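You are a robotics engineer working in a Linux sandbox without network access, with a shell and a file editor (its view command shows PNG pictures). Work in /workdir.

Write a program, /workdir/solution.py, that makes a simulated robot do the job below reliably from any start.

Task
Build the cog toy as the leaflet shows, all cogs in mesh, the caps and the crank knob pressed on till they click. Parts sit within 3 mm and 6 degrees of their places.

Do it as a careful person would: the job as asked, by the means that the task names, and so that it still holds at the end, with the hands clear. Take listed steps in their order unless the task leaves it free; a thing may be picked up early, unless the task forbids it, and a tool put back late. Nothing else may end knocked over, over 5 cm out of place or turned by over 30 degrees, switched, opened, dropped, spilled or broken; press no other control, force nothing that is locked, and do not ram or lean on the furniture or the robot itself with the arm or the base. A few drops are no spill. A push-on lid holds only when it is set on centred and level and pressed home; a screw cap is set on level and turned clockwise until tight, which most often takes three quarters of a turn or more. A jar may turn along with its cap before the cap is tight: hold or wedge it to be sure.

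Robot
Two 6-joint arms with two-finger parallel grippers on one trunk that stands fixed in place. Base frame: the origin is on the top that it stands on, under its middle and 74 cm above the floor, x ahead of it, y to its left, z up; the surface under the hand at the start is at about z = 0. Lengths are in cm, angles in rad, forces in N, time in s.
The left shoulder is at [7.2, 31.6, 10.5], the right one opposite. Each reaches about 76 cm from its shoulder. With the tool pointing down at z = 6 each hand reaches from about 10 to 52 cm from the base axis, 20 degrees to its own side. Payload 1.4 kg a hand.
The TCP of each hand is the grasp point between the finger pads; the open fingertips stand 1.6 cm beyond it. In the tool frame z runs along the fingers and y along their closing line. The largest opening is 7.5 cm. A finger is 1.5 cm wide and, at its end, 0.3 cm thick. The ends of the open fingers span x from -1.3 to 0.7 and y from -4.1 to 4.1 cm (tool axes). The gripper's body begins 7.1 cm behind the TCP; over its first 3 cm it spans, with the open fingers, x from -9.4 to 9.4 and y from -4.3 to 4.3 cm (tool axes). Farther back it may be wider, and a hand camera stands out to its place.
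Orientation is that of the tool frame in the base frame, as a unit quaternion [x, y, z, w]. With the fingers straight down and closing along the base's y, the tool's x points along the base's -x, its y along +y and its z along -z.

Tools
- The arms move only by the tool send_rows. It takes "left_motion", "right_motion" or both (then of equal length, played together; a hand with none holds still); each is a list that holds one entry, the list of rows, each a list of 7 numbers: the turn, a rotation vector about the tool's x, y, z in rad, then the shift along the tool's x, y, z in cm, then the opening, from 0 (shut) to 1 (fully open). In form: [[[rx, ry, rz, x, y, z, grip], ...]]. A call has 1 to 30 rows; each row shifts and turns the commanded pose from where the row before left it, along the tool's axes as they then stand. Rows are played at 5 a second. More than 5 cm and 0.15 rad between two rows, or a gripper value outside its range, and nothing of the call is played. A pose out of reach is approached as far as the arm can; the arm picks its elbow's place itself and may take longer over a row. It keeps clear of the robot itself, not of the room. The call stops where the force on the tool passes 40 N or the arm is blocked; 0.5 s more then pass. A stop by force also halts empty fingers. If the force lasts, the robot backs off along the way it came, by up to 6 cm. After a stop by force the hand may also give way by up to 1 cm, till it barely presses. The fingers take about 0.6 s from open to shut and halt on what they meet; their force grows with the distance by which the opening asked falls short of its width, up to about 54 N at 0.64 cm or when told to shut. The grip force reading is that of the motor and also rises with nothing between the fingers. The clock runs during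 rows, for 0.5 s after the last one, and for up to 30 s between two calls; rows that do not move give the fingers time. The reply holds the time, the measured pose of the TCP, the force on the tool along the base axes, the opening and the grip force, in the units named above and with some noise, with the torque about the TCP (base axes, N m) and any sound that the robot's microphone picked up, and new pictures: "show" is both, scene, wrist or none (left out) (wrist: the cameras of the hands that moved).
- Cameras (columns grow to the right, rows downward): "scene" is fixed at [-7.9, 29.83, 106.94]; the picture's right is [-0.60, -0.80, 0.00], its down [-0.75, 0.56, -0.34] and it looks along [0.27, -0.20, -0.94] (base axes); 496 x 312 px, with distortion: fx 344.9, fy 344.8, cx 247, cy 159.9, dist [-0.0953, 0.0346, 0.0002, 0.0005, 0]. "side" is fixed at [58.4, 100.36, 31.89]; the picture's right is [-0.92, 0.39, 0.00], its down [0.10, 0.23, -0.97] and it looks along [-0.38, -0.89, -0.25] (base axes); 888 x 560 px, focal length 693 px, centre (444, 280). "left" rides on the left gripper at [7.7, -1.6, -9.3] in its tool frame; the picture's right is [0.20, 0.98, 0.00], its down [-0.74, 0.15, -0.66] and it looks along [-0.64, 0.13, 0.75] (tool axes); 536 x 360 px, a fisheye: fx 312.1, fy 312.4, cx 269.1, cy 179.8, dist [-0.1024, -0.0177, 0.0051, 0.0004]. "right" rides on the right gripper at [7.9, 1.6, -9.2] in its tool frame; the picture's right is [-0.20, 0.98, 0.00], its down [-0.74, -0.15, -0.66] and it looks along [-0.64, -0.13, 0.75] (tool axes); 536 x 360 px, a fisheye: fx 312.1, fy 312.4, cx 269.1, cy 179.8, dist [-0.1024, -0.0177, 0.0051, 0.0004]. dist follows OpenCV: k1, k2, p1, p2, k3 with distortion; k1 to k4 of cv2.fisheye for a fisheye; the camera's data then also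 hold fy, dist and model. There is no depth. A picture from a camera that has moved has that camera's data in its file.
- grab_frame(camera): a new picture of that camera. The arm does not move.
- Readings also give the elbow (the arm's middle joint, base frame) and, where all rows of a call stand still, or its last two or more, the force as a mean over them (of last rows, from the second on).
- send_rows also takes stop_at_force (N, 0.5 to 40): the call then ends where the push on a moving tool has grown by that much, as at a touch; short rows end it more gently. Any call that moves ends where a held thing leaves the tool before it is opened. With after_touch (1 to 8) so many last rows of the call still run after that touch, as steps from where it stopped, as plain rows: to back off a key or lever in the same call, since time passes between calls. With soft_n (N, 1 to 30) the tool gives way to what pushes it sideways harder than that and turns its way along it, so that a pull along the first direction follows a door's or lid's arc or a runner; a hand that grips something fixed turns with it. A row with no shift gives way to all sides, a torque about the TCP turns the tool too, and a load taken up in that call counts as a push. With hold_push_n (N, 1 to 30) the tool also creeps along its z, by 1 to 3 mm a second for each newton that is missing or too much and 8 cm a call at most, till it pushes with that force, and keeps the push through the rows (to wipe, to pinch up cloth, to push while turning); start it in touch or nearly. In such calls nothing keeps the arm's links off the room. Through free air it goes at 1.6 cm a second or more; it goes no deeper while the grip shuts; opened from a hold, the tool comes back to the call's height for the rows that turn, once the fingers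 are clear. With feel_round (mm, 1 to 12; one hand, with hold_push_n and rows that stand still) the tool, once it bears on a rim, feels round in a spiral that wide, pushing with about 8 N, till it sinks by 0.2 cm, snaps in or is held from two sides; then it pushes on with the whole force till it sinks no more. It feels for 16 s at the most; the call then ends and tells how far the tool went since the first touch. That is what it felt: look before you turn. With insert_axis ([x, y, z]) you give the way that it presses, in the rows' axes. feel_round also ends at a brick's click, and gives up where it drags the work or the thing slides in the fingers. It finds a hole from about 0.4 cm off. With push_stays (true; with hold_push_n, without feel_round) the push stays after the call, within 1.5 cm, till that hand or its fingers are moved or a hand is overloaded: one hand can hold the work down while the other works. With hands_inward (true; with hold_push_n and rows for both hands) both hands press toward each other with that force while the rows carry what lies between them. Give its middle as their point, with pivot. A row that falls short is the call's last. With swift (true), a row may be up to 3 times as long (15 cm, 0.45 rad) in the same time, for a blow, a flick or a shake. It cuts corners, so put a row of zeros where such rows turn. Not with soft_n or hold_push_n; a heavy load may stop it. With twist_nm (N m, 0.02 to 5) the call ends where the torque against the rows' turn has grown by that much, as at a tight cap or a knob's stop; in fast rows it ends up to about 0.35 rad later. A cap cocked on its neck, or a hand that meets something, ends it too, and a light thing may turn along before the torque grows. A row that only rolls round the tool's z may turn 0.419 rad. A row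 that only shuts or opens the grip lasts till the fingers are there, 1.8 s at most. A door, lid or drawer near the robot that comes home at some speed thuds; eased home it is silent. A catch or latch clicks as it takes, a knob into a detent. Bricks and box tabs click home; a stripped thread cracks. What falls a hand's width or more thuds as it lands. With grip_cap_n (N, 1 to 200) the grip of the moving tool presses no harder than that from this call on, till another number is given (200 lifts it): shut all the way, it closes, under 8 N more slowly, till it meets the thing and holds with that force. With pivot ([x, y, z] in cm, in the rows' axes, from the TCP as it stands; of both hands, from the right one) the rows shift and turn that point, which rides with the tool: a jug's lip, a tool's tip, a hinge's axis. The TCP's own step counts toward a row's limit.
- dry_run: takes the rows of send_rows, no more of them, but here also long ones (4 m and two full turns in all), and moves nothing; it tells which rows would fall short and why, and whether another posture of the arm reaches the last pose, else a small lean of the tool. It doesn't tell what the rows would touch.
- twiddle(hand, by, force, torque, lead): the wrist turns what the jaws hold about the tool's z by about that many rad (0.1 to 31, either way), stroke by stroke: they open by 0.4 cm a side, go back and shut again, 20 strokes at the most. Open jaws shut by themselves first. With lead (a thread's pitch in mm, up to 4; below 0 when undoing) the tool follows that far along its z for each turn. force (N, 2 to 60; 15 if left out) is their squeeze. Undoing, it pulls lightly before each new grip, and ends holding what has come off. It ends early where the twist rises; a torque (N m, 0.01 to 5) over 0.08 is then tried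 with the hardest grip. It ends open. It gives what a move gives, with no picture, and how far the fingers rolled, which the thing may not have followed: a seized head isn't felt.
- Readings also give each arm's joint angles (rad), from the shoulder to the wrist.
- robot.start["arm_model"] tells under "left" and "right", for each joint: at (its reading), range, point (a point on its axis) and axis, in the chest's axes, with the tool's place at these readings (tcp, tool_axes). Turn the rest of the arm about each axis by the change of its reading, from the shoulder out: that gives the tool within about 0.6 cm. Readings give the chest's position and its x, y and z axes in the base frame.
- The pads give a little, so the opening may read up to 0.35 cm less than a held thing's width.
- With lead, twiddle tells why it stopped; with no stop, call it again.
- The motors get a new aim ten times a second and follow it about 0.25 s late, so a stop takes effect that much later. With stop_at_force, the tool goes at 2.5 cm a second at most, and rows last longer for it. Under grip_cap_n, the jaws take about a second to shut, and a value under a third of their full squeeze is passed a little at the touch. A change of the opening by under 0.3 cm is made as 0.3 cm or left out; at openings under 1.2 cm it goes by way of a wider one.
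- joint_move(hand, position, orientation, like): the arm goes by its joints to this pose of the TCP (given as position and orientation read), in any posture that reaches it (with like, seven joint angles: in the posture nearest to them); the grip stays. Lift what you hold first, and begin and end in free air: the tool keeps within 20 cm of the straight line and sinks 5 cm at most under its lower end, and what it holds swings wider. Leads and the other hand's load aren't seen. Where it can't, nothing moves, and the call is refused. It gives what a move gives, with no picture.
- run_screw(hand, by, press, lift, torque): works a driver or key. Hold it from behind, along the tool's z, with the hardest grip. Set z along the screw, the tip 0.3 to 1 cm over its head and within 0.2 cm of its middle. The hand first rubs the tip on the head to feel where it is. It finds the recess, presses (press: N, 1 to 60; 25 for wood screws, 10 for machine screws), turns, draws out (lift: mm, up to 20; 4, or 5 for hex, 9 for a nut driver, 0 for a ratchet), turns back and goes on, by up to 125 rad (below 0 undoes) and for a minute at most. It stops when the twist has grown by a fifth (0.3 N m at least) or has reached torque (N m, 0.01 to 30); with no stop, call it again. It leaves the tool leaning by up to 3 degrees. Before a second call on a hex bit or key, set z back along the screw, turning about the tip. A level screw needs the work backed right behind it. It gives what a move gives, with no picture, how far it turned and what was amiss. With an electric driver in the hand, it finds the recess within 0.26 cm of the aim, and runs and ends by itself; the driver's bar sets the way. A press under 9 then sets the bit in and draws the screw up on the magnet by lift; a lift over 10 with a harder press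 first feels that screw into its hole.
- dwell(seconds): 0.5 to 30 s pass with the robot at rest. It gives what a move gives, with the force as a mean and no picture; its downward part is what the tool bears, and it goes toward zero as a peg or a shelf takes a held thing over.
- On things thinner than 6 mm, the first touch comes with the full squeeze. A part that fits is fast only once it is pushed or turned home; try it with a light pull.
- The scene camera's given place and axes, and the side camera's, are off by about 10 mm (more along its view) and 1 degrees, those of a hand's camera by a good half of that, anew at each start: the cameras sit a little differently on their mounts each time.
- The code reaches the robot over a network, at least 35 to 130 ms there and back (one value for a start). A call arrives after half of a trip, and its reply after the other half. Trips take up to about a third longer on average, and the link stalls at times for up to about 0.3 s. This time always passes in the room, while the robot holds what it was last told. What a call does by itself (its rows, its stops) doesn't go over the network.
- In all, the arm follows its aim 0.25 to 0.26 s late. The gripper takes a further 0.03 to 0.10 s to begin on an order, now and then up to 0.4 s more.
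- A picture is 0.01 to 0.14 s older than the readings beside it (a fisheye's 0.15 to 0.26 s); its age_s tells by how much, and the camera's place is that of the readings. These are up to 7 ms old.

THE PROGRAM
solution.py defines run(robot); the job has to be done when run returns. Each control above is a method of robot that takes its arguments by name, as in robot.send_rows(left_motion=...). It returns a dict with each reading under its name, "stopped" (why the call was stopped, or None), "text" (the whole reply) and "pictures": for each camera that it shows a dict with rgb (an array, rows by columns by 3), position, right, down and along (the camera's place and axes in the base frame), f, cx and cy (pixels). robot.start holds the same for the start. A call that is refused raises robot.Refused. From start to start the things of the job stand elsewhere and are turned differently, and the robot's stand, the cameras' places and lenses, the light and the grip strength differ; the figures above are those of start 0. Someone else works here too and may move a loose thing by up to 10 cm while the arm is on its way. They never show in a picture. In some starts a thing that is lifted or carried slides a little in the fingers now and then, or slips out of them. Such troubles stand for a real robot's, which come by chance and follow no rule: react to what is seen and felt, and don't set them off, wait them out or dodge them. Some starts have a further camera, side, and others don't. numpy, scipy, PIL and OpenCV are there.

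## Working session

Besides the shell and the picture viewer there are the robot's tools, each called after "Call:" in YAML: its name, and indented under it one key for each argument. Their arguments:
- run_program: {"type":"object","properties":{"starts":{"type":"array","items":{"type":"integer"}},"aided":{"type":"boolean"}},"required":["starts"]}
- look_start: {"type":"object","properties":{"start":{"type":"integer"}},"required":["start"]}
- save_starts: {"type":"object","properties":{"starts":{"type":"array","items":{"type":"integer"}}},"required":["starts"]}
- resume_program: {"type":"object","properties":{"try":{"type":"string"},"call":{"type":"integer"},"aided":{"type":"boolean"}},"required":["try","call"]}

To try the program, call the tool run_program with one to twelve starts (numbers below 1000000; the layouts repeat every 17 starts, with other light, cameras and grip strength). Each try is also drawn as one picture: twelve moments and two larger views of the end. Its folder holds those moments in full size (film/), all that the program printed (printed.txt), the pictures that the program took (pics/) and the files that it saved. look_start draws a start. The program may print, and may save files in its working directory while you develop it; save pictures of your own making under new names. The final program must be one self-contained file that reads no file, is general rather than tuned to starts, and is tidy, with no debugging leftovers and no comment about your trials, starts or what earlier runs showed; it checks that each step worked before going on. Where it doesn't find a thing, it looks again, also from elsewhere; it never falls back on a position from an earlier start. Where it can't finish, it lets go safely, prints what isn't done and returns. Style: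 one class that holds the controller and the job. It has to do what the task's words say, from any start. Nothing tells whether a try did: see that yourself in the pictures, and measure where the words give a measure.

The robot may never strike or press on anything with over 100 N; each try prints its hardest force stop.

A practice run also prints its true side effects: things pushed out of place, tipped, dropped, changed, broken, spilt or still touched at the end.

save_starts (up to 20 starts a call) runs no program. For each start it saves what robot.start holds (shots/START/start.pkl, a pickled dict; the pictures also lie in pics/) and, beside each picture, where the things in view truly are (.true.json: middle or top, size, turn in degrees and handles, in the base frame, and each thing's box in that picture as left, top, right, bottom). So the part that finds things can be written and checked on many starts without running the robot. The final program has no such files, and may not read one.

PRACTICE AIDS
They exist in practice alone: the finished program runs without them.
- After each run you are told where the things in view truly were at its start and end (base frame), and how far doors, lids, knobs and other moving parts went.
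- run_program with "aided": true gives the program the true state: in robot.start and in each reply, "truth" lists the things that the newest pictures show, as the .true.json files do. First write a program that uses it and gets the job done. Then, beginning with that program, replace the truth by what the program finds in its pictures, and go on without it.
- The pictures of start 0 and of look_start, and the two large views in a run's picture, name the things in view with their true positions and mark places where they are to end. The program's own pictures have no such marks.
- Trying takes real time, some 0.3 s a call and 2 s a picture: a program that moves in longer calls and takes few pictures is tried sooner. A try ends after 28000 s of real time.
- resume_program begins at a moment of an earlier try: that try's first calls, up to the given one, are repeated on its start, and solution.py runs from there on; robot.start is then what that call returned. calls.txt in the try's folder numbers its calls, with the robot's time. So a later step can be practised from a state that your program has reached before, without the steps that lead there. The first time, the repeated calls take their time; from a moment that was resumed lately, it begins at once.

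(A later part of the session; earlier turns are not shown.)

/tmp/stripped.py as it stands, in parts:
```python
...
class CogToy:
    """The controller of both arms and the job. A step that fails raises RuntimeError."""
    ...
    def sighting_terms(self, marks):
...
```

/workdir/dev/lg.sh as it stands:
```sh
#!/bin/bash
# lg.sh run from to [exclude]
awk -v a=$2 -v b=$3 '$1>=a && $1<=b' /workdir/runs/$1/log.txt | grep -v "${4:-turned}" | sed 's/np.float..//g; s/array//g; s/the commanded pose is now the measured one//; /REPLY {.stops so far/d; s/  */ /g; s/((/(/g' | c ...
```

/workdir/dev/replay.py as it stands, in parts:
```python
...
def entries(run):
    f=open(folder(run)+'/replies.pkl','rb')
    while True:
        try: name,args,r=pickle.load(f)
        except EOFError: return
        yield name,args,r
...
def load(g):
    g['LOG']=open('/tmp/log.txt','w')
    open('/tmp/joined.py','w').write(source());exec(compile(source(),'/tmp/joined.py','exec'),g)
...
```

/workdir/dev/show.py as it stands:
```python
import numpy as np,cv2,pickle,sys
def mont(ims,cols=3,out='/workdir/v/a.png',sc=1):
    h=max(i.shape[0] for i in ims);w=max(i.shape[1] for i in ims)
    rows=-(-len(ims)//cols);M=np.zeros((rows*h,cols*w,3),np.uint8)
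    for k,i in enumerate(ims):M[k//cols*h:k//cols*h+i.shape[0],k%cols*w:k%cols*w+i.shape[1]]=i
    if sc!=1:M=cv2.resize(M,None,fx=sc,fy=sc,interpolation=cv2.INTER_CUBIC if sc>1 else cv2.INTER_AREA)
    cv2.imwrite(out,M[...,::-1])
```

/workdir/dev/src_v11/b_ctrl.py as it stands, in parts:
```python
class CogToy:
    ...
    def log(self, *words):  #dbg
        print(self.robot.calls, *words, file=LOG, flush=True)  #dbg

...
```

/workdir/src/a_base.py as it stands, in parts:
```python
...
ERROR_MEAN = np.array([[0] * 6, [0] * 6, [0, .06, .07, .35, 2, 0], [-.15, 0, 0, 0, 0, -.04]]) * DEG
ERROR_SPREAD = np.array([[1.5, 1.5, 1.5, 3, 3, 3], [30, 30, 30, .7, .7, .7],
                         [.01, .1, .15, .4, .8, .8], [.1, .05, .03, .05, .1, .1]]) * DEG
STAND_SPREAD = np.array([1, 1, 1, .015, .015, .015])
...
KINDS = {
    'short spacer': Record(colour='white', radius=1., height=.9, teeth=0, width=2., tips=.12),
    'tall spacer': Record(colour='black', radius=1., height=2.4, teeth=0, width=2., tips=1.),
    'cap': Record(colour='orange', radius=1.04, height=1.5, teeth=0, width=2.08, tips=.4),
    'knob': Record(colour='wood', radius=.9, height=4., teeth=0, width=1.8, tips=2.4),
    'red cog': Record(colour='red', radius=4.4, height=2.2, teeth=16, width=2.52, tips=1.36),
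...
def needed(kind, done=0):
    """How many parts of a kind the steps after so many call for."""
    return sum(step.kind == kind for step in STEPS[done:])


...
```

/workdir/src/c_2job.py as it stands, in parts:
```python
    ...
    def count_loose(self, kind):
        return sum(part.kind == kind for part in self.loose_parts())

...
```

Call:
run_program:
  starts: [6001,6004,6007,6010,6013,6016]
  aided: true

```text
start 6001: the program ran to its end; ended at 770 s after 503 calls; force stops 0; side effects: none; picture: runs/043_start6001/film.png
truly, at the start (base frame, cm): cog board middle [30.8, 21.1, 3.7], turned -82.0 degrees; red cog middle [16.3, -11.4, 1.1], turned 36.0 degrees; tall spacer middle [19.4, 59.5, 1.2], turned 150.0 degrees; yellow cog middle [13.2, 9.7, 1.4], turned 172.0 degrees; short spacer middle [49.7, 50.8, 0.5], turned -96.0 degrees; green cog middle [41.3, -0.9, 1.1], turned 9.0 degrees; short spacer middle [16.8, 18.0, 0.5], turned 142.0 degrees; blue cog middle [28.6, 45.5, 1.1], turned -111.0 degrees; short spacer middle [4.2, 8.7, 0.5], turned 146.0 degrees; purple cog middle [20.7, -23.9, 1.1], turned 122.0 degrees; short spacer middle [31.1, -30.2, 0.5], turned 15.0 degrees; axle cap middle [35.7, 58.7, 0.8], turned 93.0 degrees; axle cap middle [47.1, 38.9, 0.8], turned -16.0 degrees; axle cap middle [39.9, 46.3, 0.8], turned 10.0 degrees; axle cap middle [53.4, -18.2, 0.8], turned 172.0 degrees; axle cap middle [28.0, -14.8, 0.8], turned 52.0 degrees
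truly, at the end (base frame, cm): cog board middle [30.8, 21.1, 3.7], turned -82.0 degrees; red cog middle [30.4, 30.0, 5.5], turned 31.0 degrees; tall spacer middle [30.5, 30.0, 3.2], turned 151.0 degrees; yellow cog middle [28.7, 24.2, 4.3], turned -138.0 degrees; short spacer middle [31.2, 15.9, 2.5], turned 31.0 degrees; green cog middle [33.7, 20.9, 4.0], turned -83.0 degrees; short spacer middle [28.7, 24.2, 2.5], turned 153.0 degrees; blue cog middle [31.2, 15.9, 4.0], turned -161.0 degrees; short spacer middle [33.8, 20.9, 2.5], turned 138.0 degrees; purple cog middle [34.8, 11.6, 4.0], turned 136.0 degrees; short spacer middle [34.8, 11.6, 2.5], turned 68.0 degrees; axle cap middle [28.7, 24.2, 6.4], turned -64.0 degrees; axle cap middle [33.8, 20.9, 5.9], turned -117.0 degrees; axle cap middle [30.5, 30.0, 7.4], turned -12.0 degrees; axle cap middle [34.8, 11.6, 5.9], turned -151.0 degrees; axle cap middle [31.2, 16.0, 5.9], turned -74.0 degrees
The cog toy is built.
injected ['133 tall spacer', '174 tall spacer', '210 green cog', '240 green cog', '302 purple cog', '376 cap']

start 6004: the program ran to its end; ended at 730 s after 478 calls; force stops 0; side effects: none; picture: runs/043_start6004/film.png
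truly, at the start (base frame, cm): cog board middle [28.8, 19.7, 3.7], turned -88.0 degrees; red cog middle [18.7, -3.3, 1.1], turned -100.0 degrees; tall spacer middle [19.6, 48.5, 1.2], turned 132.0 degrees; yellow cog middle [44.8, 30.1, 1.4], turned 127.0 degrees; short spacer middle [36.7, 58.8, 0.5], turned 144.0 degrees; green cog middle [12.6, -16.7, 1.1], turned 49.0 degrees; short spacer middle [37.5, 52.6, 0.5], turned 180.0 degrees; blue cog middle [8.0, 44.8, 1.1], turned -14.0 degrees; short spacer middle [39.4, -0.2, 0.5], turned 115.0 degrees; purple cog middle [51.3, -11.3, 1.1], turned -170.0 degrees; axle cap middle [44.9, 40.5, 0.8], turned 120.0 degrees; axle cap middle [8.8, 55.1, 0.8], turned -174.0 degrees; axle cap middle [25.8, 52.1, 0.8], turned 178.0 degrees; axle cap middle [29.4, -7.7, 0.8], turned -26.0 degrees; axle cap middle [40.9, 9.8, 0.8], turned 137.0 degrees; crank knob middle [46.5, 17.9, 0.9], turned 57.0 degrees
truly, at the end (base frame, cm): cog board middle [28.8, 19.7, 3.7], turned -88.0 degrees; red cog middle [29.2, 28.6, 5.5], turned -42.0 degrees; tall spacer middle [29.3, 28.5, 3.2], turned 41.0 degrees; yellow cog middle [26.9, 22.9, 4.3], turned 171.0 degrees; short spacer middle [28.6, 14.5, 2.5], turned -4.0 degrees; green cog middle [31.7, 19.2, 4.0], turned 88.0 degrees; short spacer middle [31.7, 19.2, 2.5], turned 113.0 degrees; blue cog middle [28.6, 14.5, 4.0], turned -134.0 degrees; short spacer middle [31.7, 9.9, 2.5], turned -41.0 degrees; purple cog middle [31.7, 9.9, 4.0], turned -125.0 degrees; axle cap middle [31.7, 19.2, 5.9], turned 32.0 degrees; axle cap middle [29.3, 28.6, 7.4], turned 111.0 degrees; axle cap middle [26.9, 23.0, 6.4], turned 118.0 degrees; axle cap middle [31.7, 9.9, 5.9], turned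 -101.0 degrees; axle cap middle [28.6, 14.5, 5.9], turned 76.0 degrees; crank knob middle [31.3, 26.7, 7.6], turned -168.0 degrees
The cog toy is built.
injected ['103 short spacer', '130 short spacer', '245 blue cog', '264 blue cog', '356 cap', '426 knob']
110 the short spacer was not where it had been; 137 the short spacer was not where it had been

start 6007: the program ran to its end; ended at 1531 s after 1669 calls; force stops 3, the hardest at 43 N; side effects: none; picture: runs/043_start6007/film.png
truly, at the start (base frame, cm): cog board middle [37.0, -15.9, 3.7], turned -45.0 degrees; red cog middle [66.0, -43.9, 1.1], turned 162.0 degrees; tall spacer middle [44.6, -1.2, 1.2], turned -92.0 degrees; yellow cog middle [12.4, -6.3, 1.4], turned 157.0 degrees; short spacer middle [7.6, 7.2, 0.5], turned 19.0 degrees; green cog middle [55.4, -50.9, 1.1], turned 169.0 degrees; short spacer middle [21.8, 6.6, 0.5], turned -47.0 degrees; blue cog middle [15.2, 23.6, 1.1], turned -148.0 degrees; short spacer middle [42.7, -49.0, 0.5], turned 161.0 degrees; purple cog middle [40.9, -38.9, 1.1], turned 60.0 degrees; short spacer middle [58.6, -31.1, 0.5], turned -82.0 degrees; axle cap middle [37.6, 5.1, 0.8], turned -7.0 degrees; axle cap middle [37.0, 15.2, 0.8], turned -63.0 degrees; axle cap middle [28.5, 12.0, 0.8], turned -48.0 degrees; axle cap middle [67.5, -24.6, 0.8], turned -83.0 degrees; axle cap middle [52.4, -26.0, 0.8], turned 124.0 degrees
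truly, at the end (base frame, cm): cog board middle [30.7, -17.4, 3.7], turned -46.0 degrees; red cog middle [66.0, -43.9, 1.1], turned 162.0 degrees; tall spacer middle [44.6, -1.2, 1.2], turned -92.0 degrees; yellow cog middle [10.9, -4.5, 1.4], turned 137.0 degrees; short spacer middle [37.3, -5.0, 1.1], turned 130.0 degrees; green cog middle [55.4, -50.9, 1.1], turned 169.0 degrees; short spacer middle [19.6, -5.5, 0.5], turned -150.0 degrees; blue cog middle [15.2, 23.6, 1.1], turned -148.0 degrees; short spacer middle [42.7, -49.0, 0.5], turned 161.0 degrees; purple cog middle [40.9, -38.9, 1.1], turned 60.0 degrees; short spacer middle [58.6, -31.1, 0.5], turned -82.0 degrees; axle cap middle [37.6, 5.1, 0.8], turned -7.0 degrees; axle cap middle [37.0, 15.2, 0.8], turned -63.0 degrees; axle cap middle [28.5, 12.1, 0.8], turned -47.0 degrees; axle cap middle [67.5, -24.6, 0.8], turned -83.0 degrees; axle cap middle [52.4, -26.0, 0.8], turned 124.0 degrees
Stopped because there is no clear way. Not put on: short spacer at axle 2, short spacer at axle 3, short spacer at axle 4, short spacer at axle 5, tall spacer at axle 1, green cog at axle 3, yellow cog at axle 2, blue cog at axle 4, purple cog at axle 5, red cog at axle 1, cap at axle 1, cap at axle 2, cap at axle 3, cap at axle 4, cap at axle 5, knob at axle 1.
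injected ['167 short spacer', '178 short spacer', '240 short spacer', '369 short spacer', '582 short spacer', '667 short spacer']
49 the short spacer was not where it had been; 88 the short spacer was not where it had been; 113 the short spacer was not where it had been; 144 the short spacer was not where it had been; 158 the short spacer was not where it had been; 215 the short spacer was not where it had been; 218 the short spacer was not where it had been; 223 the short spacer was not where it had been; 238 the board coul

start 6010: the program ran to its end; ended at 772 s after 510 calls; force stops 0; side effects: none; picture: runs/043_start6010/film.png
truly, at the start (base frame, cm): cog board middle [27.5, -3.9, 3.7], turned -87.0 degrees; red cog middle [32.7, -39.2, 1.1], turned 104.0 degrees; tall spacer middle [16.7, 33.6, 1.2], turned -10.0 degrees; yellow cog middle [37.9, 39.1, 1.4], turned 72.0 degrees; short spacer middle [4.5, 13.2, 0.5], turned -36.0 degrees; green cog middle [9.9, -13.4, 1.1], turned -93.0 degrees; short spacer middle [16.6, 23.3, 0.5], turned 51.0 degrees; blue cog middle [52.0, 31.0, 1.1], turned 118.0 degrees; short spacer middle [41.8, 4.5, 0.5], turned 29.0 degrees; purple cog middle [36.4, -24.4, 1.1], turned -158.0 degrees; short spacer middle [21.3, -42.8, 0.5], turned -12.0 degrees; axle cap middle [27.3, 16.6, 0.8], turned 179.0 degrees; axle cap middle [34.9, 14.6, 0.8], turned -74.0 degrees; axle cap middle [42.9, -6.9, 0.8], turned -154.0 degrees; axle cap middle [41.0, -15.9, 0.8], turned 56.0 degrees; axle cap middle [11.7, -21.1, 0.8], turned 131.0 degrees
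truly, at the end (base frame, cm): cog board middle [22.4, -1.5, 3.7], turned -86.0 degrees; red cog middle [22.7, 7.3, 5.5], turned -153.0 degrees; tall spacer middle [22.6, 7.3, 3.2], turned 82.0 degrees; yellow cog middle [20.4, 1.6, 4.3], turned 40.0 degrees; green cog middle [25.4, -2.0, 4.0], turned -125.0 degrees; short spacer middle [22.4, -6.8, 2.5], turned 83.0 degrees; blue cog middle [22.5, -6.8, 4.0], turned 48.0 degrees; purple cog middle [25.7, -11.3, 4.0], turned -87.0 degrees; short spacer middle [20.5, 1.6, 2.5], turned 84.0 degrees; axle cap middle [22.5, -6.7, 5.9], turned -179.0 degrees; axle cap middle [22.6, 7.3, 7.4], turned -87.0 degrees; axle cap middle [25.4, -1.9, 5.9], turned 148.0 degrees; axle cap middle [20.4, 1.6, 6.4], turned 163.0 degrees; axle cap middle [25.8, -11.2, 5.9], turned 71.0 degrees; crank knob middle [20.2, 6.1, 7.6], turned -147.0 degrees
The cog toy is built.
injected ['130 short spacer', '210 green cog', '233 green cog', '289 blue cog', '326 purple cog', '401 cap']
402 injected: the held thing left the tool

start 6013: the program ran to its end; ended at 682 s after 451 calls; force stops 0; side effects: none; picture: runs/043_start6013/film.png
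truly, at the start (base frame, cm): cog board middle [28.7, 16.2, 3.7], turned -90.0 degrees; red cog middle [11.9, 1.2, 1.1], turned -108.0 degrees; tall spacer middle [45.9, 16.0, 1.2], turned 140.0 degrees; yellow cog middle [18.7, 42.7, 1.4], turned 133.0 degrees; short spacer middle [37.1, 50.4, 0.5], turned 38.0 degrees; green cog middle [16.9, -23.2, 1.1], turned -107.0 degrees; short spacer middle [15.9, 10.3, 0.5], turned 64.0 degrees; blue cog middle [39.6, 41.6, 1.1], turned 11.0 degrees; short spacer middle [45.0, 30.8, 0.5], turned 61.0 degrees; purple cog middle [41.5, -22.0, 1.1], turned -97.0 degrees; short spacer middle [41.4, 10.5, 0.5], turned -70.0 degrees; axle cap middle [31.4, 45.5, 0.8], turned -75.0 degrees; axle cap middle [27.0, 61.8, 0.8], turned 2.0 degrees; axle cap middle [47.0, 8.6, 0.8], turned 74.0 degrees; axle cap middle [29.5, -24.2, 0.8], turned 158.0 degrees; axle cap middle [18.1, -11.3, 0.8], turned 87.0 degrees
truly, at the end (base frame, cm): cog board middle [28.8, 16.2, 3.7], turned -90.0 degrees; red cog middle [29.5, 25.1, 5.5], turned -34.0 degrees; tall spacer middle [29.5, 25.0, 3.2], turned 95.0 degrees; yellow cog middle [27.0, 19.5, 4.3], turned 17.0 degrees; short spacer middle [31.7, 15.6, 2.5], turned -22.0 degrees; green cog middle [31.6, 15.7, 4.0], turned -174.0 degrees; blue cog middle [28.4, 11.0, 4.0], turned -39.0 degrees; short spacer middle [28.4, 11.0, 2.5], turned -16.0 degrees; purple cog middle [31.4, 6.3, 4.0], turned 45.0 degrees; short spacer middle [27.0, 19.5, 2.5], turned -69.0 degrees; axle cap middle [29.5, 25.0, 7.4], turned -120.0 degrees; axle cap middle [27.0, 19.5, 6.4], turned -86.0 degrees; axle cap middle [31.4, 6.3, 5.9], turned -31.0 degrees; axle cap middle [28.5, 11.0, 5.9], turned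 98.0 degrees; axle cap middle [31.6, 15.6, 5.9], turned 70.0 degrees; crank knob middle [31.7, 23.5, 7.6], turned 64.0 degrees
The cog toy is built.
injected ['51 short spacer', '102 short spacer', '120 short spacer', '138 short spacer', '204 tall spacer', '368 cap']
160 the short spacer was not where it had been; 205 injected: the held thing left the tool

start 6016: the program ran to its end; ended at 832 s after 514 calls; force stops 0; side effects: none; picture: runs/043_start6016/film.png
truly, at the start (base frame, cm): cog board middle [29.9, -13.1, 3.7], turned -90.0 degrees; red cog middle [24.6, -53.1, 1.1], turned 3.0 degrees; tall spacer middle [42.6, -3.1, 1.2], turned 119.0 degrees; yellow cog middle [36.2, 12.6, 1.4], turned 12.0 degrees; short spacer middle [37.2, 4.9, 0.5], turned 76.0 degrees; green cog middle [18.9, -36.5, 1.1], turned -176.0 degrees; short spacer middle [12.0, 17.6, 0.5], turned -137.0 degrees; blue cog middle [35.5, 34.5, 1.1], turned -99.0 degrees; short spacer middle [15.7, -12.2, 0.5], turned -33.0 degrees; purple cog middle [37.5, -40.7, 1.1], turned 178.0 degrees; short spacer middle [24.2, -30.5, 0.5], turned -10.0 degrees; axle cap middle [49.8, 20.0, 0.8], turned -54.0 degrees; axle cap middle [19.6, 22.3, 0.8], turned 169.0 degrees; axle cap middle [24.0, 10.8, 0.8], turned -152.0 degrees; axle cap middle [48.4, -30.2, 0.8], turned -175.0 degrees; axle cap middle [47.2, -26.0, 0.8], turned 98.0 degrees
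truly, at the end (base frame, cm): cog board middle [29.9, -13.0, 3.7], turned -90.0 degrees; red cog middle [30.7, -4.2, 5.5], turned -13.0 degrees; tall spacer middle [30.7, -4.2, 3.2], turned 138.0 degrees; yellow cog middle [28.2, -9.8, 4.3], turned -18.0 degrees; short spacer middle [29.6, -18.2, 2.5], turned 61.0 degrees; green cog middle [32.8, -13.6, 4.0], turned -90.0 degrees; short spacer middle [32.6, -23.0, 2.5], turned -165.0 degrees; blue cog middle [29.6, -18.3, 4.0], turned 133.0 degrees; short spacer middle [28.2, -9.8, 2.5], turned -46.0 degrees; purple cog middle [32.6, -22.9, 4.0], turned -162.0 degrees; short spacer middle [32.9, -13.6, 2.5], turned 81.0 degrees; axle cap middle [32.6, -23.0, 5.9], turned 136.0 degrees; axle cap middle [29.6, -18.2, 5.9], turned 64.0 degrees; axle cap middle [30.7, -4.2, 7.4], turned 89.0 degrees; axle cap middle [32.8, -13.7, 5.9], turned -69.0 degrees; axle cap middle [28.2, -9.8, 6.4], turned 154.0 degrees
The cog toy is built.
injected ['197 blue cog', '234 red cog', '255 cap', '369 cap', '402 cap', '413 knob']
466 the knob was not where it had been
```

```bash
cd /workdir; cp dev/final_v11.py solution.py; dev/lg.sh 043_start6007 0 120 'turned\|travel\|glide\| dry \|seat \|follow' 150 | head -90
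```

```text
44 table [[-32.0, 7.0], [44.0, -91.0], [107.0, -42.0], [31.0, 55.0]]
44 leaflet 1.6669256687164307 [38.5 6. ] -53.99999999999999
44 new cap [35.58 10.45 0.74] upright
44 new blue cog [15.01 21.84 1.15] upright
44 new cap [26.68 8.41 0.74] upright
44 new short spacer [19.16 3.77 0.51] upright
44 new short spacer [5.03 6.2 0.48] upright
44 new yellow cog [ 8.01 -7.99 1.36] upright
44 gone cap [35.41 10.29 0.73]
44 gone yellow cog [ 8.01 -7.99 1.36]
44 new short spacer [25.79 4.31 0.45] upright
44 new cap [42.12 11.23 0.73] upright
44 new yellow cog [14.78 -7.29 1.37] upright
44 new cap [33.18 9.03 0.73] upright
44 survey [('blue cog', 'upright', [14.8, 21.8], 2.8), ('cap', 'upright', [26.4, 8.5], 6.9), ('short spacer', 'upright', [19.1, 3.9], 4.5), ('short sp
44 == short spacer 1 free ([19.09, 3.94, 0. ]), 'upright', (27.8)) right [21. 0. 0.] open 3.6 lean 0.0 tilts 0 0
49 hover (0.16), 81, ([ 0. , -0.06, -0.01, -0. , -0. , -0. ]), ([0.03, 0.04, 0.09])) [ 0. -1.7]
49 gone short spacer [5.02 6.38 0.45]
49 new short spacer [11.23 6.84 0.55] upright
49 seen [11.23 6.84 0.55] upright False 0.86 0.86
49 seen [25.2 4.44 0.57] upright False 0.89 0.89
49 TROUBLE the short spacer was not where it had been
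49 == search short spacer
57 gone short spacer [25.2 4.44 0.57]
57 gone short spacer [25.2 4.44 0.57]
57 gone short spacer [25.2 4.44 0.57]
57 gone yellow cog [14.69 -7.19 1.35]
57 gone yellow cog [14.69 -7.19 1.35]
57 gone cap [32.63 9.15 0.73]
57 gone short spacer [11.23 6.84 0.55]
57 gone short spacer [11.23 6.84 0.55]
57 new short spacer [10.84 38.71 0.98] lying
57 seen [10.84 38.71 0.98] lying False 0.74 0.72
57 new short spacer [19.15 3.96 0.53] upright
57 seen [19.15 3.96 0.53] upright False 0.74 0.74
57 seen [19.04 4.06 0.52] upright False 0.83 0.83
57 seen [19.1 3.85 0.51] upright False 0.87 0.87
57 new short spacer [5.04 6.45 0.51] upright
57 seen [5.04 6.45 0.51] upright False 0.89 0.89
57 seen [5.08 6.29 0.52] upright False 0.9 0.9
57 new yellow cog [ 8.03 -7.64 1.29] upright
57 new cap [35.21 10.66 0.74] upright
57 == search short spacer
63 gone cap [41.5 11.21 0.72]
63 seen [19.08 3.9 0.53] upright False 0.85 0.85
63 seen [19.1 3.94 0.5 ] upright False 0.89 0.89
63 seen [19.01 3.97 0.53] upright False 0.9 0.9
69 seen [19.07 3.88 0.51] upright False 0.77 0.77
69 seen [19.13 3.95 0.5 ] upright False 0.86 0.86
69 seen [19.01 4.03 0.5 ] upright False 0.89 0.89
69 == short spacer 1 free ([19.01, 4.03, 0.05]), 'upright', (27.2)) left [ 12. -15. 0.] open 3.6 lean -0.0 tilts 10 10
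72 hover (0.81), 80, ([ 0.13, -0.12, 0.09, -0. , -0. , 0. ]), ([0.04, 0.05, 0.07])) [ 0. -1.7]
75 gripped 1.93
76 == short spacer 1 held ([18.95, 3.95, 3.27]), 'upright', (27.1)) left [ 12. -15. 0.] open 1.9 lean 0.0 tilts 10 10
78 held 0.96 0 52 [-0.04 -0.01 -0.01 0. 0.01 0. ]
84 == short spacer 1 free ([ 12.08, -15.31, 0. ]), 'upright', (27.0)) right [ 12. -15. 0.] open 3.6 lean 0.0 tilts 0 0
88 hover (0.2), 81, ([-0.02, -0.04, 0. , -0. , -0. , -0. ]), ([0.04, 0.03, 0.09])) [ 0. -1.7]
88 gone yellow cog [ 8. -7.55 1.36]
88 new short spacer [11.6 7. 0.5] upright
88 seen [11.6 7. 0.5] upright False 0.91 0.91
88 TROUBLE the short spacer was not where it had been
88 == search short spacer
100 board 0.9 207 [ 0.03 -0.03 0.13 0. -0. 0. ] [0.02 0.02 0.03]
100 seen [11.62 6.69 1.04] lying False 0.76 0.74
100 seen [11.74 6.83 0.49] upright False 0.99 0.99
100 new yellow cog [ 8.09 -7.61 1.38] upright
100 new cap [33.14 9.39 0.74] upright
100 new cap [42.11 11.58 0.71] upright
110 board 0.9 207 [ 0.01 -0.02 0.08 0. -0. 0. ] [0.02 0.02 0.03]
110 gone yellow cog [ 8.09 -7.61 1.38]
110 gone yellow cog [ 8.09 -7.61 1.38]
110 seen [11.64 6.66 1.03] lying False 0.73 0.71
110 seen [11.74 6.83 0.49] upright False 0.99 0.99
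110 new yellow cog [ 8.09 -7.61 1.38] upright
110 == short spacer 1 free ([11.74, 6.83, 0.04]), 'upright', (27.2)) left [ 12. -15. 0.] open 3.6 lean 0.0 tilts 10 10
113 hover (0.24), 79, ([ 0.05, -0. , -0.02, 0. , 0. , 0. ]), ([0.03, 0.06, 0.09])) [ 0. -1.7]
113 gone cap [33.09 9.3 0.74]
113 seen [5.04 6.28 0.57] upright False 0.82 0.82
113 TROUBLE the short spacer was not where it had been
113 == search short spacer
```

```bash
cd /workdir; cat dev/t_v.py; python dev/t_v.py 043_start6007 3 21 49 88 113 144
```

```text
from replay import *
from show import *
import itertools
run=sys.argv[1];args=sys.argv[2:];crop=None
if args[0]=='crop': crop=True;args=args[1:]
want=[int(c) for c in args];ims={}
for i,(n,a,r) in enumerate(itertools.islice(entries(run),max(want)+1)):
    if i in want and isinstance(r,dict) and r['pictures']:
        r=decode(r);im=list(r['pictures'].values())[0]['rgb'].copy()
        if crop: im=cv2.resize(im[80:220,190:350],None,fx=2.5,fy=2.5,interpolation=cv2.INTER_CUBIC)
        ims[i]=im;cv2.putText(im,str(i),(5,15),0,.5,(255,255,0))
want=[w for w in want if w in ims]
mont([ims[i] for i in want],3 if len(want)>4 or crop else 2,sc=1 if len(want)>4 or crop else 1.2)
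```

```bash
cd /workdir; python - <<'P'
import sys;sys.path.insert(0,'/workdir/dev')
from replay import *
import itertools,glob
for run in ['043_start6007','043_start6010']:
    last=None
    for i,(n,a,r) in enumerate(itertools.islice(entries(run),200)):
        if isinstance(r,dict) and r.get('truth'):
            for t in r['truth']:
                if 'board' in str(t.get('name',t.get('what',''))):
                    m=[round(x,1) for x in t.get('middle')]
                    if last is None or abs(m[0]-last[0])+abs(m[1]-last[1])>.5: print(run,i,r['time'],m,r['left_position'],r['right_position'])
                    last=m
P
grep -n "def get_bearings" -B62 -A12 src/c_1look.py | sed -n '1,200p' | cut -d- -f2- | cut -c1-125 | tail -62
```

```text
            if any(norm(middle_of(part.kind, part.pose) - middle_of(other.kind, other.pose))
                   < max(1.5, KINDS[other.kind].radius, KINDS[part.kind].radius) for other in kept):
                self.log('  double', part.kind, part.pose[:3, 3], part.looks)  #dbg
                self.parts = [other for other in self.parts if other is not part]
            else:
                kept.append(part)

    def part_at(self, kind, frame):
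        """The loose part at this pose: a known one, or a new one."""
        middle = middle_of(kind, frame)
        for part in self.loose_parts():
            if part.kind == kind and norm(middle_of(kind, part.pose) - middle) < 1.9:
                return part
        self.log('  new', kind, middle, posture(frame))  #dbg
        return self.add_part(kind, frame)

    def sweep(self, hand):
        """Views that show the hand's half of the table."""
        views, hand.grip = [], 1.
        for stance in SURVEY:
            with suppress(RuntimeError):
                self.travel(hand, self.stance(hand, *stance), not views, still=2, show='wrist')
                views.append(self.snapshot(hand))
        self.park(hand)
        return views

    def survey(self):
        """Looks over the whole table with both hands, calibrates and lists the things."""
        views, self.parts, self.sightings, self.board = [], [], [], None
        for hand in self.hands:
            own = self.sweep(hand)
            self.find_fingertips(hand, own)
            hand.chroma = table_chroma(own)
            views += own
        self.calibrate(3, views)
        for view in views:
            self.develop(view)
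        self.find_board(views)
        self.find_furniture(views)
        for view in views:
            self.register([view])
        self.calibrate(3, views)
        for part in self.parts:
            if part.pose[2, 2] > .99:
                part.pose = nearest_twin(part.kind, part.mark.pose, part.pose)
        self.drop_doubles()
        self.log('survey', [(p.kind, posture(p.pose), middle_of(p.kind, p.pose)[:2].round(1).tolist(), round(float(p.looks), 
        return views  #dbg

455:    def get_bearings(self):
        """Surveys the table, and once more if the views disagree, as when a thing moved meanwhile."""
        try:
            self.survey()
            if sum(max(0, self.count_loose(kind) - needed(kind)) for kind in KINDS) < 2:
                return
        except RuntimeError as trouble:
            print(f'Looking again, because {trouble}.')
        self.survey()

    def views_of(self, spot, count, aside=.35):
        """Views of a spot from several sides, taken as they are asked for. With the hand less far
        aside, the spot shows beyond what it holds."""Traceback (most recent call last):
  File "<stdin>", line 10, in <module>
TypeError: 'NoneType' object is not iterable
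```

```bash
cd /workdir; grep -n "    def " src/c_1look.py | awk -F'def ' '{printf "%s %s; ", $1, $2}' | sed 's/([^)]*)://g; s/  */ /g'; echo; sed -n '/def take_sighting/,/^$/p;/def find_board/,/def locate_board/p' src/c_1look.py; sed -n '/def locate_board/,/return board/p' src/c_1look.py | head -50
```

```text
4: snapshot; 20: develop; 38: look; 41: find_fingertips; 58: find_furniture; 61: pattern; 80: toy; 85: carried; 89: fit_slab; 95: fit_toy(self, view, guess, covariance, widths=(6, 3)):; 102: find_board; 104: pattern; 137: fit_seated; 144: locate_board; 173: fitted_parts; 176: loose_parts; 180: add_part; 187: forget; 192: fit_part; 211: on_bare_board; 218: blobs; 251: evidence; 264: identify; 300: trace_knob; 334: votes; 365: best_twin; 373: take_sighting; 380: register; 402: drop_doubles; 413: part_at; 422: sweep; 432: survey; 455: get_bearings; 465: views_of; 
    def find_board(self, views):
        """Finds the board anew and calibrates the arms on it, from rough to fine."""
        def pattern(x, y):
            out = np.maximum(np.abs(x) - BOARD.length / 2, np.abs(y) - BOARD.width / 2)
            return out < 0, (out > 0) & (out < 3)
        colours = {'wood'} | {KINDS[part.kind].colour for part in self.fitted_parts()} - {'white', 'black'}
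        layers = [from_above(views, 1.5, *colours), from_above(views, 1.5, 'table')]
        score, frame = best_rectangle(layers, pattern, np.arange(0, 180, 4) * DEG)
        if score < 1.05:
            raise RuntimeError('the board is not in sight')
        board, earlier = Record(pose=frame), self.sightings
        inner = apply(frame, np.c_[board_outline() * .8, np.full(len(board_outline()), BOARD.height)])
        cover = [lookup(shows(view, *colours), pixels_of(view, inner)).mean() for view in views]
        good = [views[i] for i in np.argsort(cover)[::-1] if cover[i] > .12]
        for widths, slack in (((45, 30, 20, 12, 8, 5, 3), 20), ((20, 12, 8, 5, 3), 8)):
            self.sightings = list(earlier)
            for view in good:
                noise = loose(slack / 10, slack / 200) + view_noise(view, board.pose, slack)
                found = self.fit_slab(view, board.pose, noise, widths)
                if found and found.support > .7 and found.count > 30:
                    self.note(view, found, board, found.pose)
                    self.calibrate(2 * (slack > 10), views)
            self.calibrate(4, views)
        turns = [board.pose, board.pose @ about('z', np.pi)]
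        fits = [[self.fit_toy(view, guess, view_noise(view, guess, 4)) for view in good] for guess in turns]
        better = np.argmax([sum(found.support for found in row if found) for row in fits])
        board.pose, self.sightings = turns[better], list(earlier)
        for view, found in zip(good, fits[better]):
            if found and found.support > .5 and found.count > 40:
                self.note(view, found, board, found.pose)
        if len(self.sightings) < len(earlier) + 2:
            raise RuntimeError('the board could not be measured')
        self.calibrate(4, views)
        self.board = board

    def fit_seated(self, view, part, board, lift=0.):
        """Fits a part at its seat on the board, free to turn and to sit somewhat higher."""
        spec = KINDS[part.kind]
        return fit(view, self.models[part.kind], board @ part.seat,
                   loose(.05, .1 * bool(spec.teeth), .03 + lift), (10, 6, 3),
                   region=shows(view, spec.colour), others=[(self.toy(part), board)] + self.carried())

    def locate_board(self, view):
    def take_sighting(self, view, part, found):
        frame = nearest_twin(part.kind, found.pose, part.pose)
        part.pose, part.odd = frame @ self.best_twin(view, part, frame), found.odd
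        part.looks += found.support
        if part.mark and found.pose[2, 2] > .99:
            self.note(view, found, part.mark, nearest_twin(part.kind, found.pose, part.mark.pose))

    def locate_board(self, view):
        """Where this view has the board, after reading how its cogs are turned. None if it is
        not where it was."""
        guess = self.board.pose
        noise = loose(.15, .01) + view_noise(view, guess, 2)
        found = self.fit_toy(view, guess, noise, (12, 6, 3))
        if not found:
            return None
        cogs = [part for part in self.fitted_parts() if KINDS[part.kind].teeth]
        for part in cogs:
            cog = self.fit_seated(view, part, found.pose)
            if cog and cog.support > .6 and cog.count > 40:
                turn = heading(inv(found.pose @ part.seat) @ cog.pose)
                self.log('   ', part.kind, 'turned', round(turn / DEG, 1), round(cog.support, 2), cog.count)  #dbg
                part.seat = part.seat @ about('z', turn) @ self.best_twin(view, part, cog.pose)
        if cogs:
            found = fit(view, self.toy(), found.pose, noise, others=self.carried()) or found
        self.log('  board', round(found.support, 2), found.count, gap(found.pose, guess), np.sqrt(np.diag(found.spread))[:3])  #dbg
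        if found.support < .55:
            return None
        if norm(gap(found.pose, guess) * (1, 1, 0, 0, 0, 12)) > .7:
            self.board = Record(pose=pose(found.pose[:3, 3] * (1, 1, 0), heading(found.pose) * UP))
        self.note(view, found, self.board, found.pose)
        seen = inv(view.camera) @ found.pose
        self.calibrate(1, [view])
        return view.camera @ seen

    # ------------------------------------------------------------ the loose parts

    def fitted_parts(self):
        return [part for part in self.parts if part.seat is not None]

    def loose_parts(self):
        return [part for part in self.parts if part.seat is None
                and all(part is not hand.held for hand in self.hands)]

    def add_part(self, kind, frame, seat=None):
        mark = Record(pose=pose(middle_of(kind, frame) * (1, 1, 0), heading(frame) * UP))
        self.parts.append(Record(kind=kind, pose=frame, odd=False, looks=0., votes=np.zeros(len(twins(kind))),
                                 mark=mark, seat=seat, in_hand=None, gripped=None, taken=None, width=None,
                                 balked=False, stiff=False))
        return self.parts[-1]

    def forget(self, part):
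        self.parts = [other for other in self.parts if other is not part]
        self.lost.append(part)
        self.jostled = True

    def fit_part(self, view, kind, guess, odd, shift=.6):
        """Fits a part that rests flat or, if it is odd, anyhow above the table. Its colour leads
```

```bash
cd /workdir; cat dev/st.py; python - <<'P'
import sys;sys.path.insert(0,'/workdir/dev')
from replay import *
import itertools,glob
for run in ['043_start6007','043_start6010']:
    last=None
    for i,(n,a,r) in enumerate(itertools.islice(entries(run),200)):
        if isinstance(r,dict) and r.get('truth'):
            for t in r['truth']:
                if 'cog board' in str(t) and t.get('middle'):
                    m=[round(x,1) for x in t.get('middle')]
                    if last is None or abs(m[0]-last[0])+abs(m[1]-last[1])>.5: print(run,i,r['time'],m,r['left_position'],r['right_position'])
                    last=m
P
```

```text
from replay import *
from show import *
import itertools,time
load(globals())
def state(run,call):
    job=CogToy(Record(start=decode(next(entries(run))[2]),calls=call,Refused=Refused))
    vars(job).update(pickle.load(open(f'{folder(run)}/state_{call}.pkl','rb')));job.furniture=job.map_furniture();return job
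def view_at(job,run,call,last={}):
    for i,(n,a,r) in enumerate(itertools.islice(entries(run),call+1)):
        if isinstance(r,dict) and 'left_position' in r and i>job.robot.calls:
            job.take_readings(decode(r) if i==call else r)
    job.robot.calls=call
    hand=[h for h in job.hands if h.name in job.reply['pictures']][0];return job.look(hand)
```

```bash
cd /workdir/dev; python - <<'P'
from replay import *
import itertools,glob
for run in ['043_start6007','043_start6010']:
    last=None
    for i,(n,a,r) in enumerate(itertools.islice(entries(run),200)):
        if isinstance(r,dict) and r.get('truth'):
            if i==0 and '6007' in run: print(str(r['truth'])[:330])
            for t in r['truth']:
                if 'board' in str(t.get('name')):
                    m=t.get('middle') or t.get('top') or t.get('position') or t.get('at')
                    if m is None: continue
                    if last is None or abs(m[0]-last[0])+abs(m[1]-last[1])>.5: print(run,i,r['time'],m,r['left_position'],r['right_position'])
                    last=m
P
```

```text
[{'name': 'cog board', 'centre': [37.0, -15.9, 3.7], 'size': [29.6, 16.0, 7.5], 'yaw': -45.0, 'tilt': 0, 'foot_top_z': [0.0, 7.5]}, {'name': 'red cog', 'centre': [66.0, -43.9, 1.1], 'size': [8.8, 8.8, 2.2], 'yaw': 162.0, 'tilt': 0, 'foot_top_z': [0.0, 2.2]}, {'name': 'tall spacer', 'centre': [44.6, -1.2, 1.2], 'size': [2.0, 2.0,
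```

```bash
cd /workdir/dev; python - <<'P'
from replay import *
import itertools,glob
for run in ['043_start6007','043_start6010']:
    last=None
    for i,(n,a,r) in enumerate(itertools.islice(entries(run),200)):
        if isinstance(r,dict) and r.get('truth'):
            for t in r['truth']:
                if t['name']=='cog board':
                    m=t['centre']
                    if last is None or abs(m[0]-last[0])+abs(m[1]-last[1])>.5: print(run,i,'(prev',prev if last else None,')',r['time'],m,r['left_position'],r['right_position'])
                    last=m;prev=i
P
cat > t_sv.py <<'P'
from st import *
import glob,os,re,sys
for d in sorted(glob.glob('/workdir/runs/*_start*')):
    run=os.path.basename(d)
    if int(run[:3]) not in (26,27,28,30,38,40,42,43) or not os.path.exists(d+'/log.txt'): continue
    calls=[int(l.split()[0]) for l in open(d+'/log.txt') if l.split()[1:2]==['survey']]
    if not calls: continue
    s=pickle.load(open(f'{d}/state_{calls[-1]}.pkl','rb'))
    job=CogToy.__new__(CogToy);vars(job).update(s)
    marks=list({id(e.mark):e.mark for e in job.sightings}.values())
    terms=job.sighting_terms(marks)
    size=np.array([(t[2]**2).sum() for t in terms])
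    prior=((job.stand/STAND_SPREAD)**2).sum()+(((job.errors-ERROR_MEAN)/ERROR_SPREAD)**2).sum()
    miss=sum(max(0,needed(k)-job.count_loose(k)) for k in KINDS);extra=sum(max(0,job.count_loose(k)-needed(k)) for k in KINDS)
    nb=[sum(e.mark is job.board and e.index==i for e in job.sightings) for i in (0,1)]
    print(run,len(calls),'miss',miss,'extra',extra,'prior',round(prior),'n',len(size),'mean',round(size.mean(),1),nb)
P
python t_sv.py > /tmp/sv.txt; wc -l /tmp/sv.txt; awk '$2>1||$4>0||$6>0||$8>40||$12>4' /tmp/sv.txt; for c in 8 10 12; do awk -v c=$c '{print $c}' /tmp/sv.txt | sort -n | awk '{a[NR]=$1} END {print a[1],a[int(NR/10)],a[int(NR/2)],a[int(NR*.9)],a[NR-1],a[NR]}'; done
```

```text
043_start6007 0 (prev None ) 0.0 [37.0, -15.9, 3.7] [38.69, 22.04, 13.53] [39.72, -29.67, 12.21]
043_start6007 32 (prev 31 ) 43.0 [33.8, -16.7, 3.7] [20.61, 42.46, 14.1] [26.86, -18.01, 14.08]
73 /tmp/sv.txt
027_start50 1 miss 0 extra 1 prior 16 n 88 mean 1.2 [6, 6]
028_start1006 1 miss 0 extra 1 prior 18 n 82 mean 1.0 [9, 5]
028_start1008 1 miss 0 extra 1 prior 12 n 72 mean 0.9 [5, 7]
028_start1011 2 miss 0 extra 0 prior 10 n 88 mean 0.9 [4, 8]
030_start2007 1 miss 0 extra 1 prior 21 n 94 mean 1.2 [6, 8]
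030_start2008 1 miss 0 extra 1 prior 14 n 83 mean 1.1 [6, 6]
030_start2010 1 miss 1 extra 0 prior 21 n 81 mean 1.1 [7, 8]
040_start4011 1 miss 0 extra 1 prior 18 n 98 mean 1.2 [6, 6]
043_start6004 1 miss 0 extra 1 prior 12 n 86 mean 1.0 [9, 5]
043_start6007 1 miss 8 extra 0 prior 60 n 40 mean 1.3 [6, 6]
043_start6010 2 miss 0 extra 0 prior 19 n 99 mean 1.4 [6, 8]
8 9 14 22 31 60
40 76 88 97 99 103
0.9 1.0 1.1 1.2 1.4 1.4Traceback (most recent call last):
  File "<stdin>", line 10, in <module>
KeyError: 'time'
```

```bash
cd /workdir; python - <<'P'
import glob,re,numpy as np
for f in sorted(glob.glob('/workdir/runs/0[234][0-9]_start*/log.txt')):
    r=f.split('/')[-2]
    if int(r[:3]) not in (26,27,28,30,38,40): continue
    L=open(f).read().replace('np.float64','').replace('array','').split('\n');last=None;pend=None;slip=False
    for l in L:
        m=re.match(r'\d+ == ([a-z ]+) \d free \(+\[([^\]]*)\]',l)
        if m:
            p=np.array([float(x) for x in m.group(2).split(',')])
            if pend is not None and not slip: print(r,m.group(1),round(np.linalg.norm((p-pend)[:2]),1),end='; ')
            last=p;pend=None
        if 'slipped' in l: slip=True
        if 'not where' in l: pend=last
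P
echo; sed -n '/def find_fingertips/,/def toy/p' src/c_1look.py; grep -n "def needed" -A4 src/a_base.py
```

```text
027_start43 knob 31.5; 038_start3001 knob 1.4; 038_start3003 short spacer 7.3; 038_start3003 short spacer 2.8; 038_start3004 short spacer 20.7; 038_start3006 knob 6.5; 038_start3007 yellow cog 5.6; 038_start3008 short spacer 0.5; 038_start3009 green cog 8.8; 038_start3011 knob 3.2; 040_start4001 purple cog 0.7; 040_start4001 knob 14.9; 040_start4007 short spacer 45.3; 040_start4008 tall spacer 6.1; 040_start4010 yellow cog 8.8; 040_start4011 green cog 8.9; 
    def find_fingertips(self, hand, views):
        """The open fingers are what stays dark while all else goes by."""
        light = np.percentile([view.rgb.mean(2) for view in views], 70, axis=0).astype(np.float32)
        light = cv2.resize(light, None, fx=4, fy=4, interpolation=cv2.INTER_CUBIC)
        tips = []
        for finger in finger_corners(FULL_OPENING):
            tip, knee = self.in_hand_pixels(hand, finger[:2, :2].mean(1))
            corner = np.int32(4 * (tip - (55, 55))).clip(0)
            window = light[corner[1]:corner[1] + 520, corner[0]:corner[0] + 440]
            dark = np.uint8(window < np.percentile(window, (2, 70)).mean())
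            _, pieces, stats, _ = cv2.connectedComponentsWithStats(dark)
            points = np.argwhere(pieces == 1 + stats[1:, cv2.CC_STAT_AREA].argmax())[:, ::-1]
            outward = points @ unit(tip - knee)
            tips.append((points[outward > outward.max() - 4].mean(0) + corner - 1.5) / 4
                        + .5 * unit(tip - knee))
        hand.tips = np.array(tips)

    def find_furniture(self, views):
        """The table is the rectangle round the largest patch of its colour. The leaflet's foot
        is a stretch of paper with table before it and at both ends."""
        def pattern(x, y):
            beside = np.abs(y) - LEAFLET.width / 2
            return ((x > 0) & (x < 2) & (beside < 0), (x < 0) & (x > -2) & (beside < 0),
                    (np.abs(x) < 1.5) & (beside > 0) & (beside < 3))
        table = from_above(views, 0, 'table')
        patches = cv2.morphologyEx(np.uint8(table > .6), cv2.MORPH_OPEN, np.ones((5, 5), np.uint8))
        outline = max(cv2.findContours(patches, cv2.RETR_EXTERNAL, cv2.CHAIN_APPROX_SIMPLE)[0],
                      key=cv2.contourArea)
        self.table = cv2.boxPoints(cv2.minAreaRect(outline)) * 2 * CELL + MAP_CORNER
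        self.log('table', self.table.round().tolist())  #dbg
        layers = [from_above(views, 0, 'white'), table, table / 2]
        score, frame = best_rectangle(layers, pattern, np.arange(-70, 71, 2) * DEG)
        self.log('leaflet', score, frame[:2, 3], heading(frame) / DEG)  #dbg
        if score > 1.6:
            self.leaflet = frame
        self.furniture = self.map_furniture()

    # ------------------------------------------------------------ the board

    def toy(self, without=None):
382:def needed(kind, done=0):
383-    """How many parts of a kind the steps after so many call for."""
384-    return sum(step.kind == kind for step in STEPS[done:])
385-
386-
```

```bash
cd /workdir/dev; python - <<'P'
s=open('t_sv.py').read()
s=s.replace("    print(run,len(calls)","    shared=sum(len({e.index for e in job.sightings if e.mark is p.mark})==2 for p in job.parts)\n    print(run,len(calls)").replace(",nb)",",'shared',shared,'lost',len(job.lost))")
open('t_sv.py','w').write(s)
P
python t_sv.py > /tmp/sv.txt; awk '{print $14}' /tmp/sv.txt | sort -n | uniq -c | tr '\n' ';'; echo; awk '{print $16}' /tmp/sv.txt | sort -n | uniq -c | tr '\n' ';'; echo; awk '$14<3||$16>0' /tmp/sv.txt; grep -h "survey\|gone" ../runs/043_start6010/log.txt ../runs/028_start1011/log.txt | cut -c1-60 | head -20
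```

```text
44   gone short spacer [17.53 24.73  0.51]
44   gone cap [27.43 17.01  0.75]
44   gone tall spacer [18.54 35.12  1.18]
44   gone short spacer [15.57 24.65  0.43]
44   gone cap [40.85 -8.08  0.74]
44   gone cap [39.38 -6.48  0.7 ]
44   gone short spacer [40.92  3.53  0.46]
44   gone cap [ 38.03 -16.92   0.71]
44   gone cap [  8.75 -19.07   0.7 ]
44   gone green cog [  7.71 -11.29   1.  ]
44 survey [('blue cog', 'upright', [53.4, 28.6], 3.5), ('cap
88 survey [('tall spacer', 'upright', [18.2, 33.0], 3.6), ('
44   gone purple cog [ 41.73 -34.42   0.95]
44   gone cap [ 38.23 -24.67   0.72]
44   gone tall spacer [35.67  7.44  1.21]
44 survey [('short spacer', 'upright', [43.3, 4.0], 3.3), ('
88 survey [('short spacer', 'upright', [45.7, 9.1], 7.2), ('Traceback (most recent call last):
  File "/workdir/dev/t_sv.py", line 17, in <module>
    print(run,len(calls),'miss',miss,'extra',extra,'prior',round(prior),'n',len(size),'mean',round(size.mean(),1),'shared',shared,'lost',len(job.lost))
                                                                                                                                             ^^^^^^^^
AttributeError: 'CogToy' object has no attribute 'lost'
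```

```bash
cd /workdir/dev; sed -i "s/len(job.lost)/sum(' gone ' in l and int(l.split()[0])==calls[-1] for l in open(d+'\/log.txt'))/" t_sv.py; python t_sv.py > /tmp/sv.txt; awk '{print $14}' /tmp/sv.txt | sort -n | uniq -c | tr '\n' ';'; echo; awk '{print $16}' /tmp/sv.txt | sort -n | uniq -c | tr '\n' ';'; echo; awk '$14<3||$16>0' /tmp/sv.txt
```

```text
      1 0;      1 2;      3 3;      4 4;     20 5;     13 6;     13 7;     11 8;      7 9;
     68 0;      4 1;      1 2;
026_start36 1 miss 0 extra 0 prior 15 n 86 mean 1.0 shared 2 lost 0
027_start46 1 miss 0 extra 0 prior 14 n 86 mean 1.2 shared 6 lost 1
028_start1012 1 miss 0 extra 0 prior 14 n 93 mean 1.3 shared 6 lost 1
038_start3001 1 miss 0 extra 0 prior 27 n 92 mean 1.3 shared 5 lost 1
040_start4003 1 miss 0 extra 0 prior 8 n 97 mean 0.9 shared 7 lost 1
043_start6007 1 miss 8 extra 0 prior 60 n 40 mean 1.3 shared 0 lost 2
```

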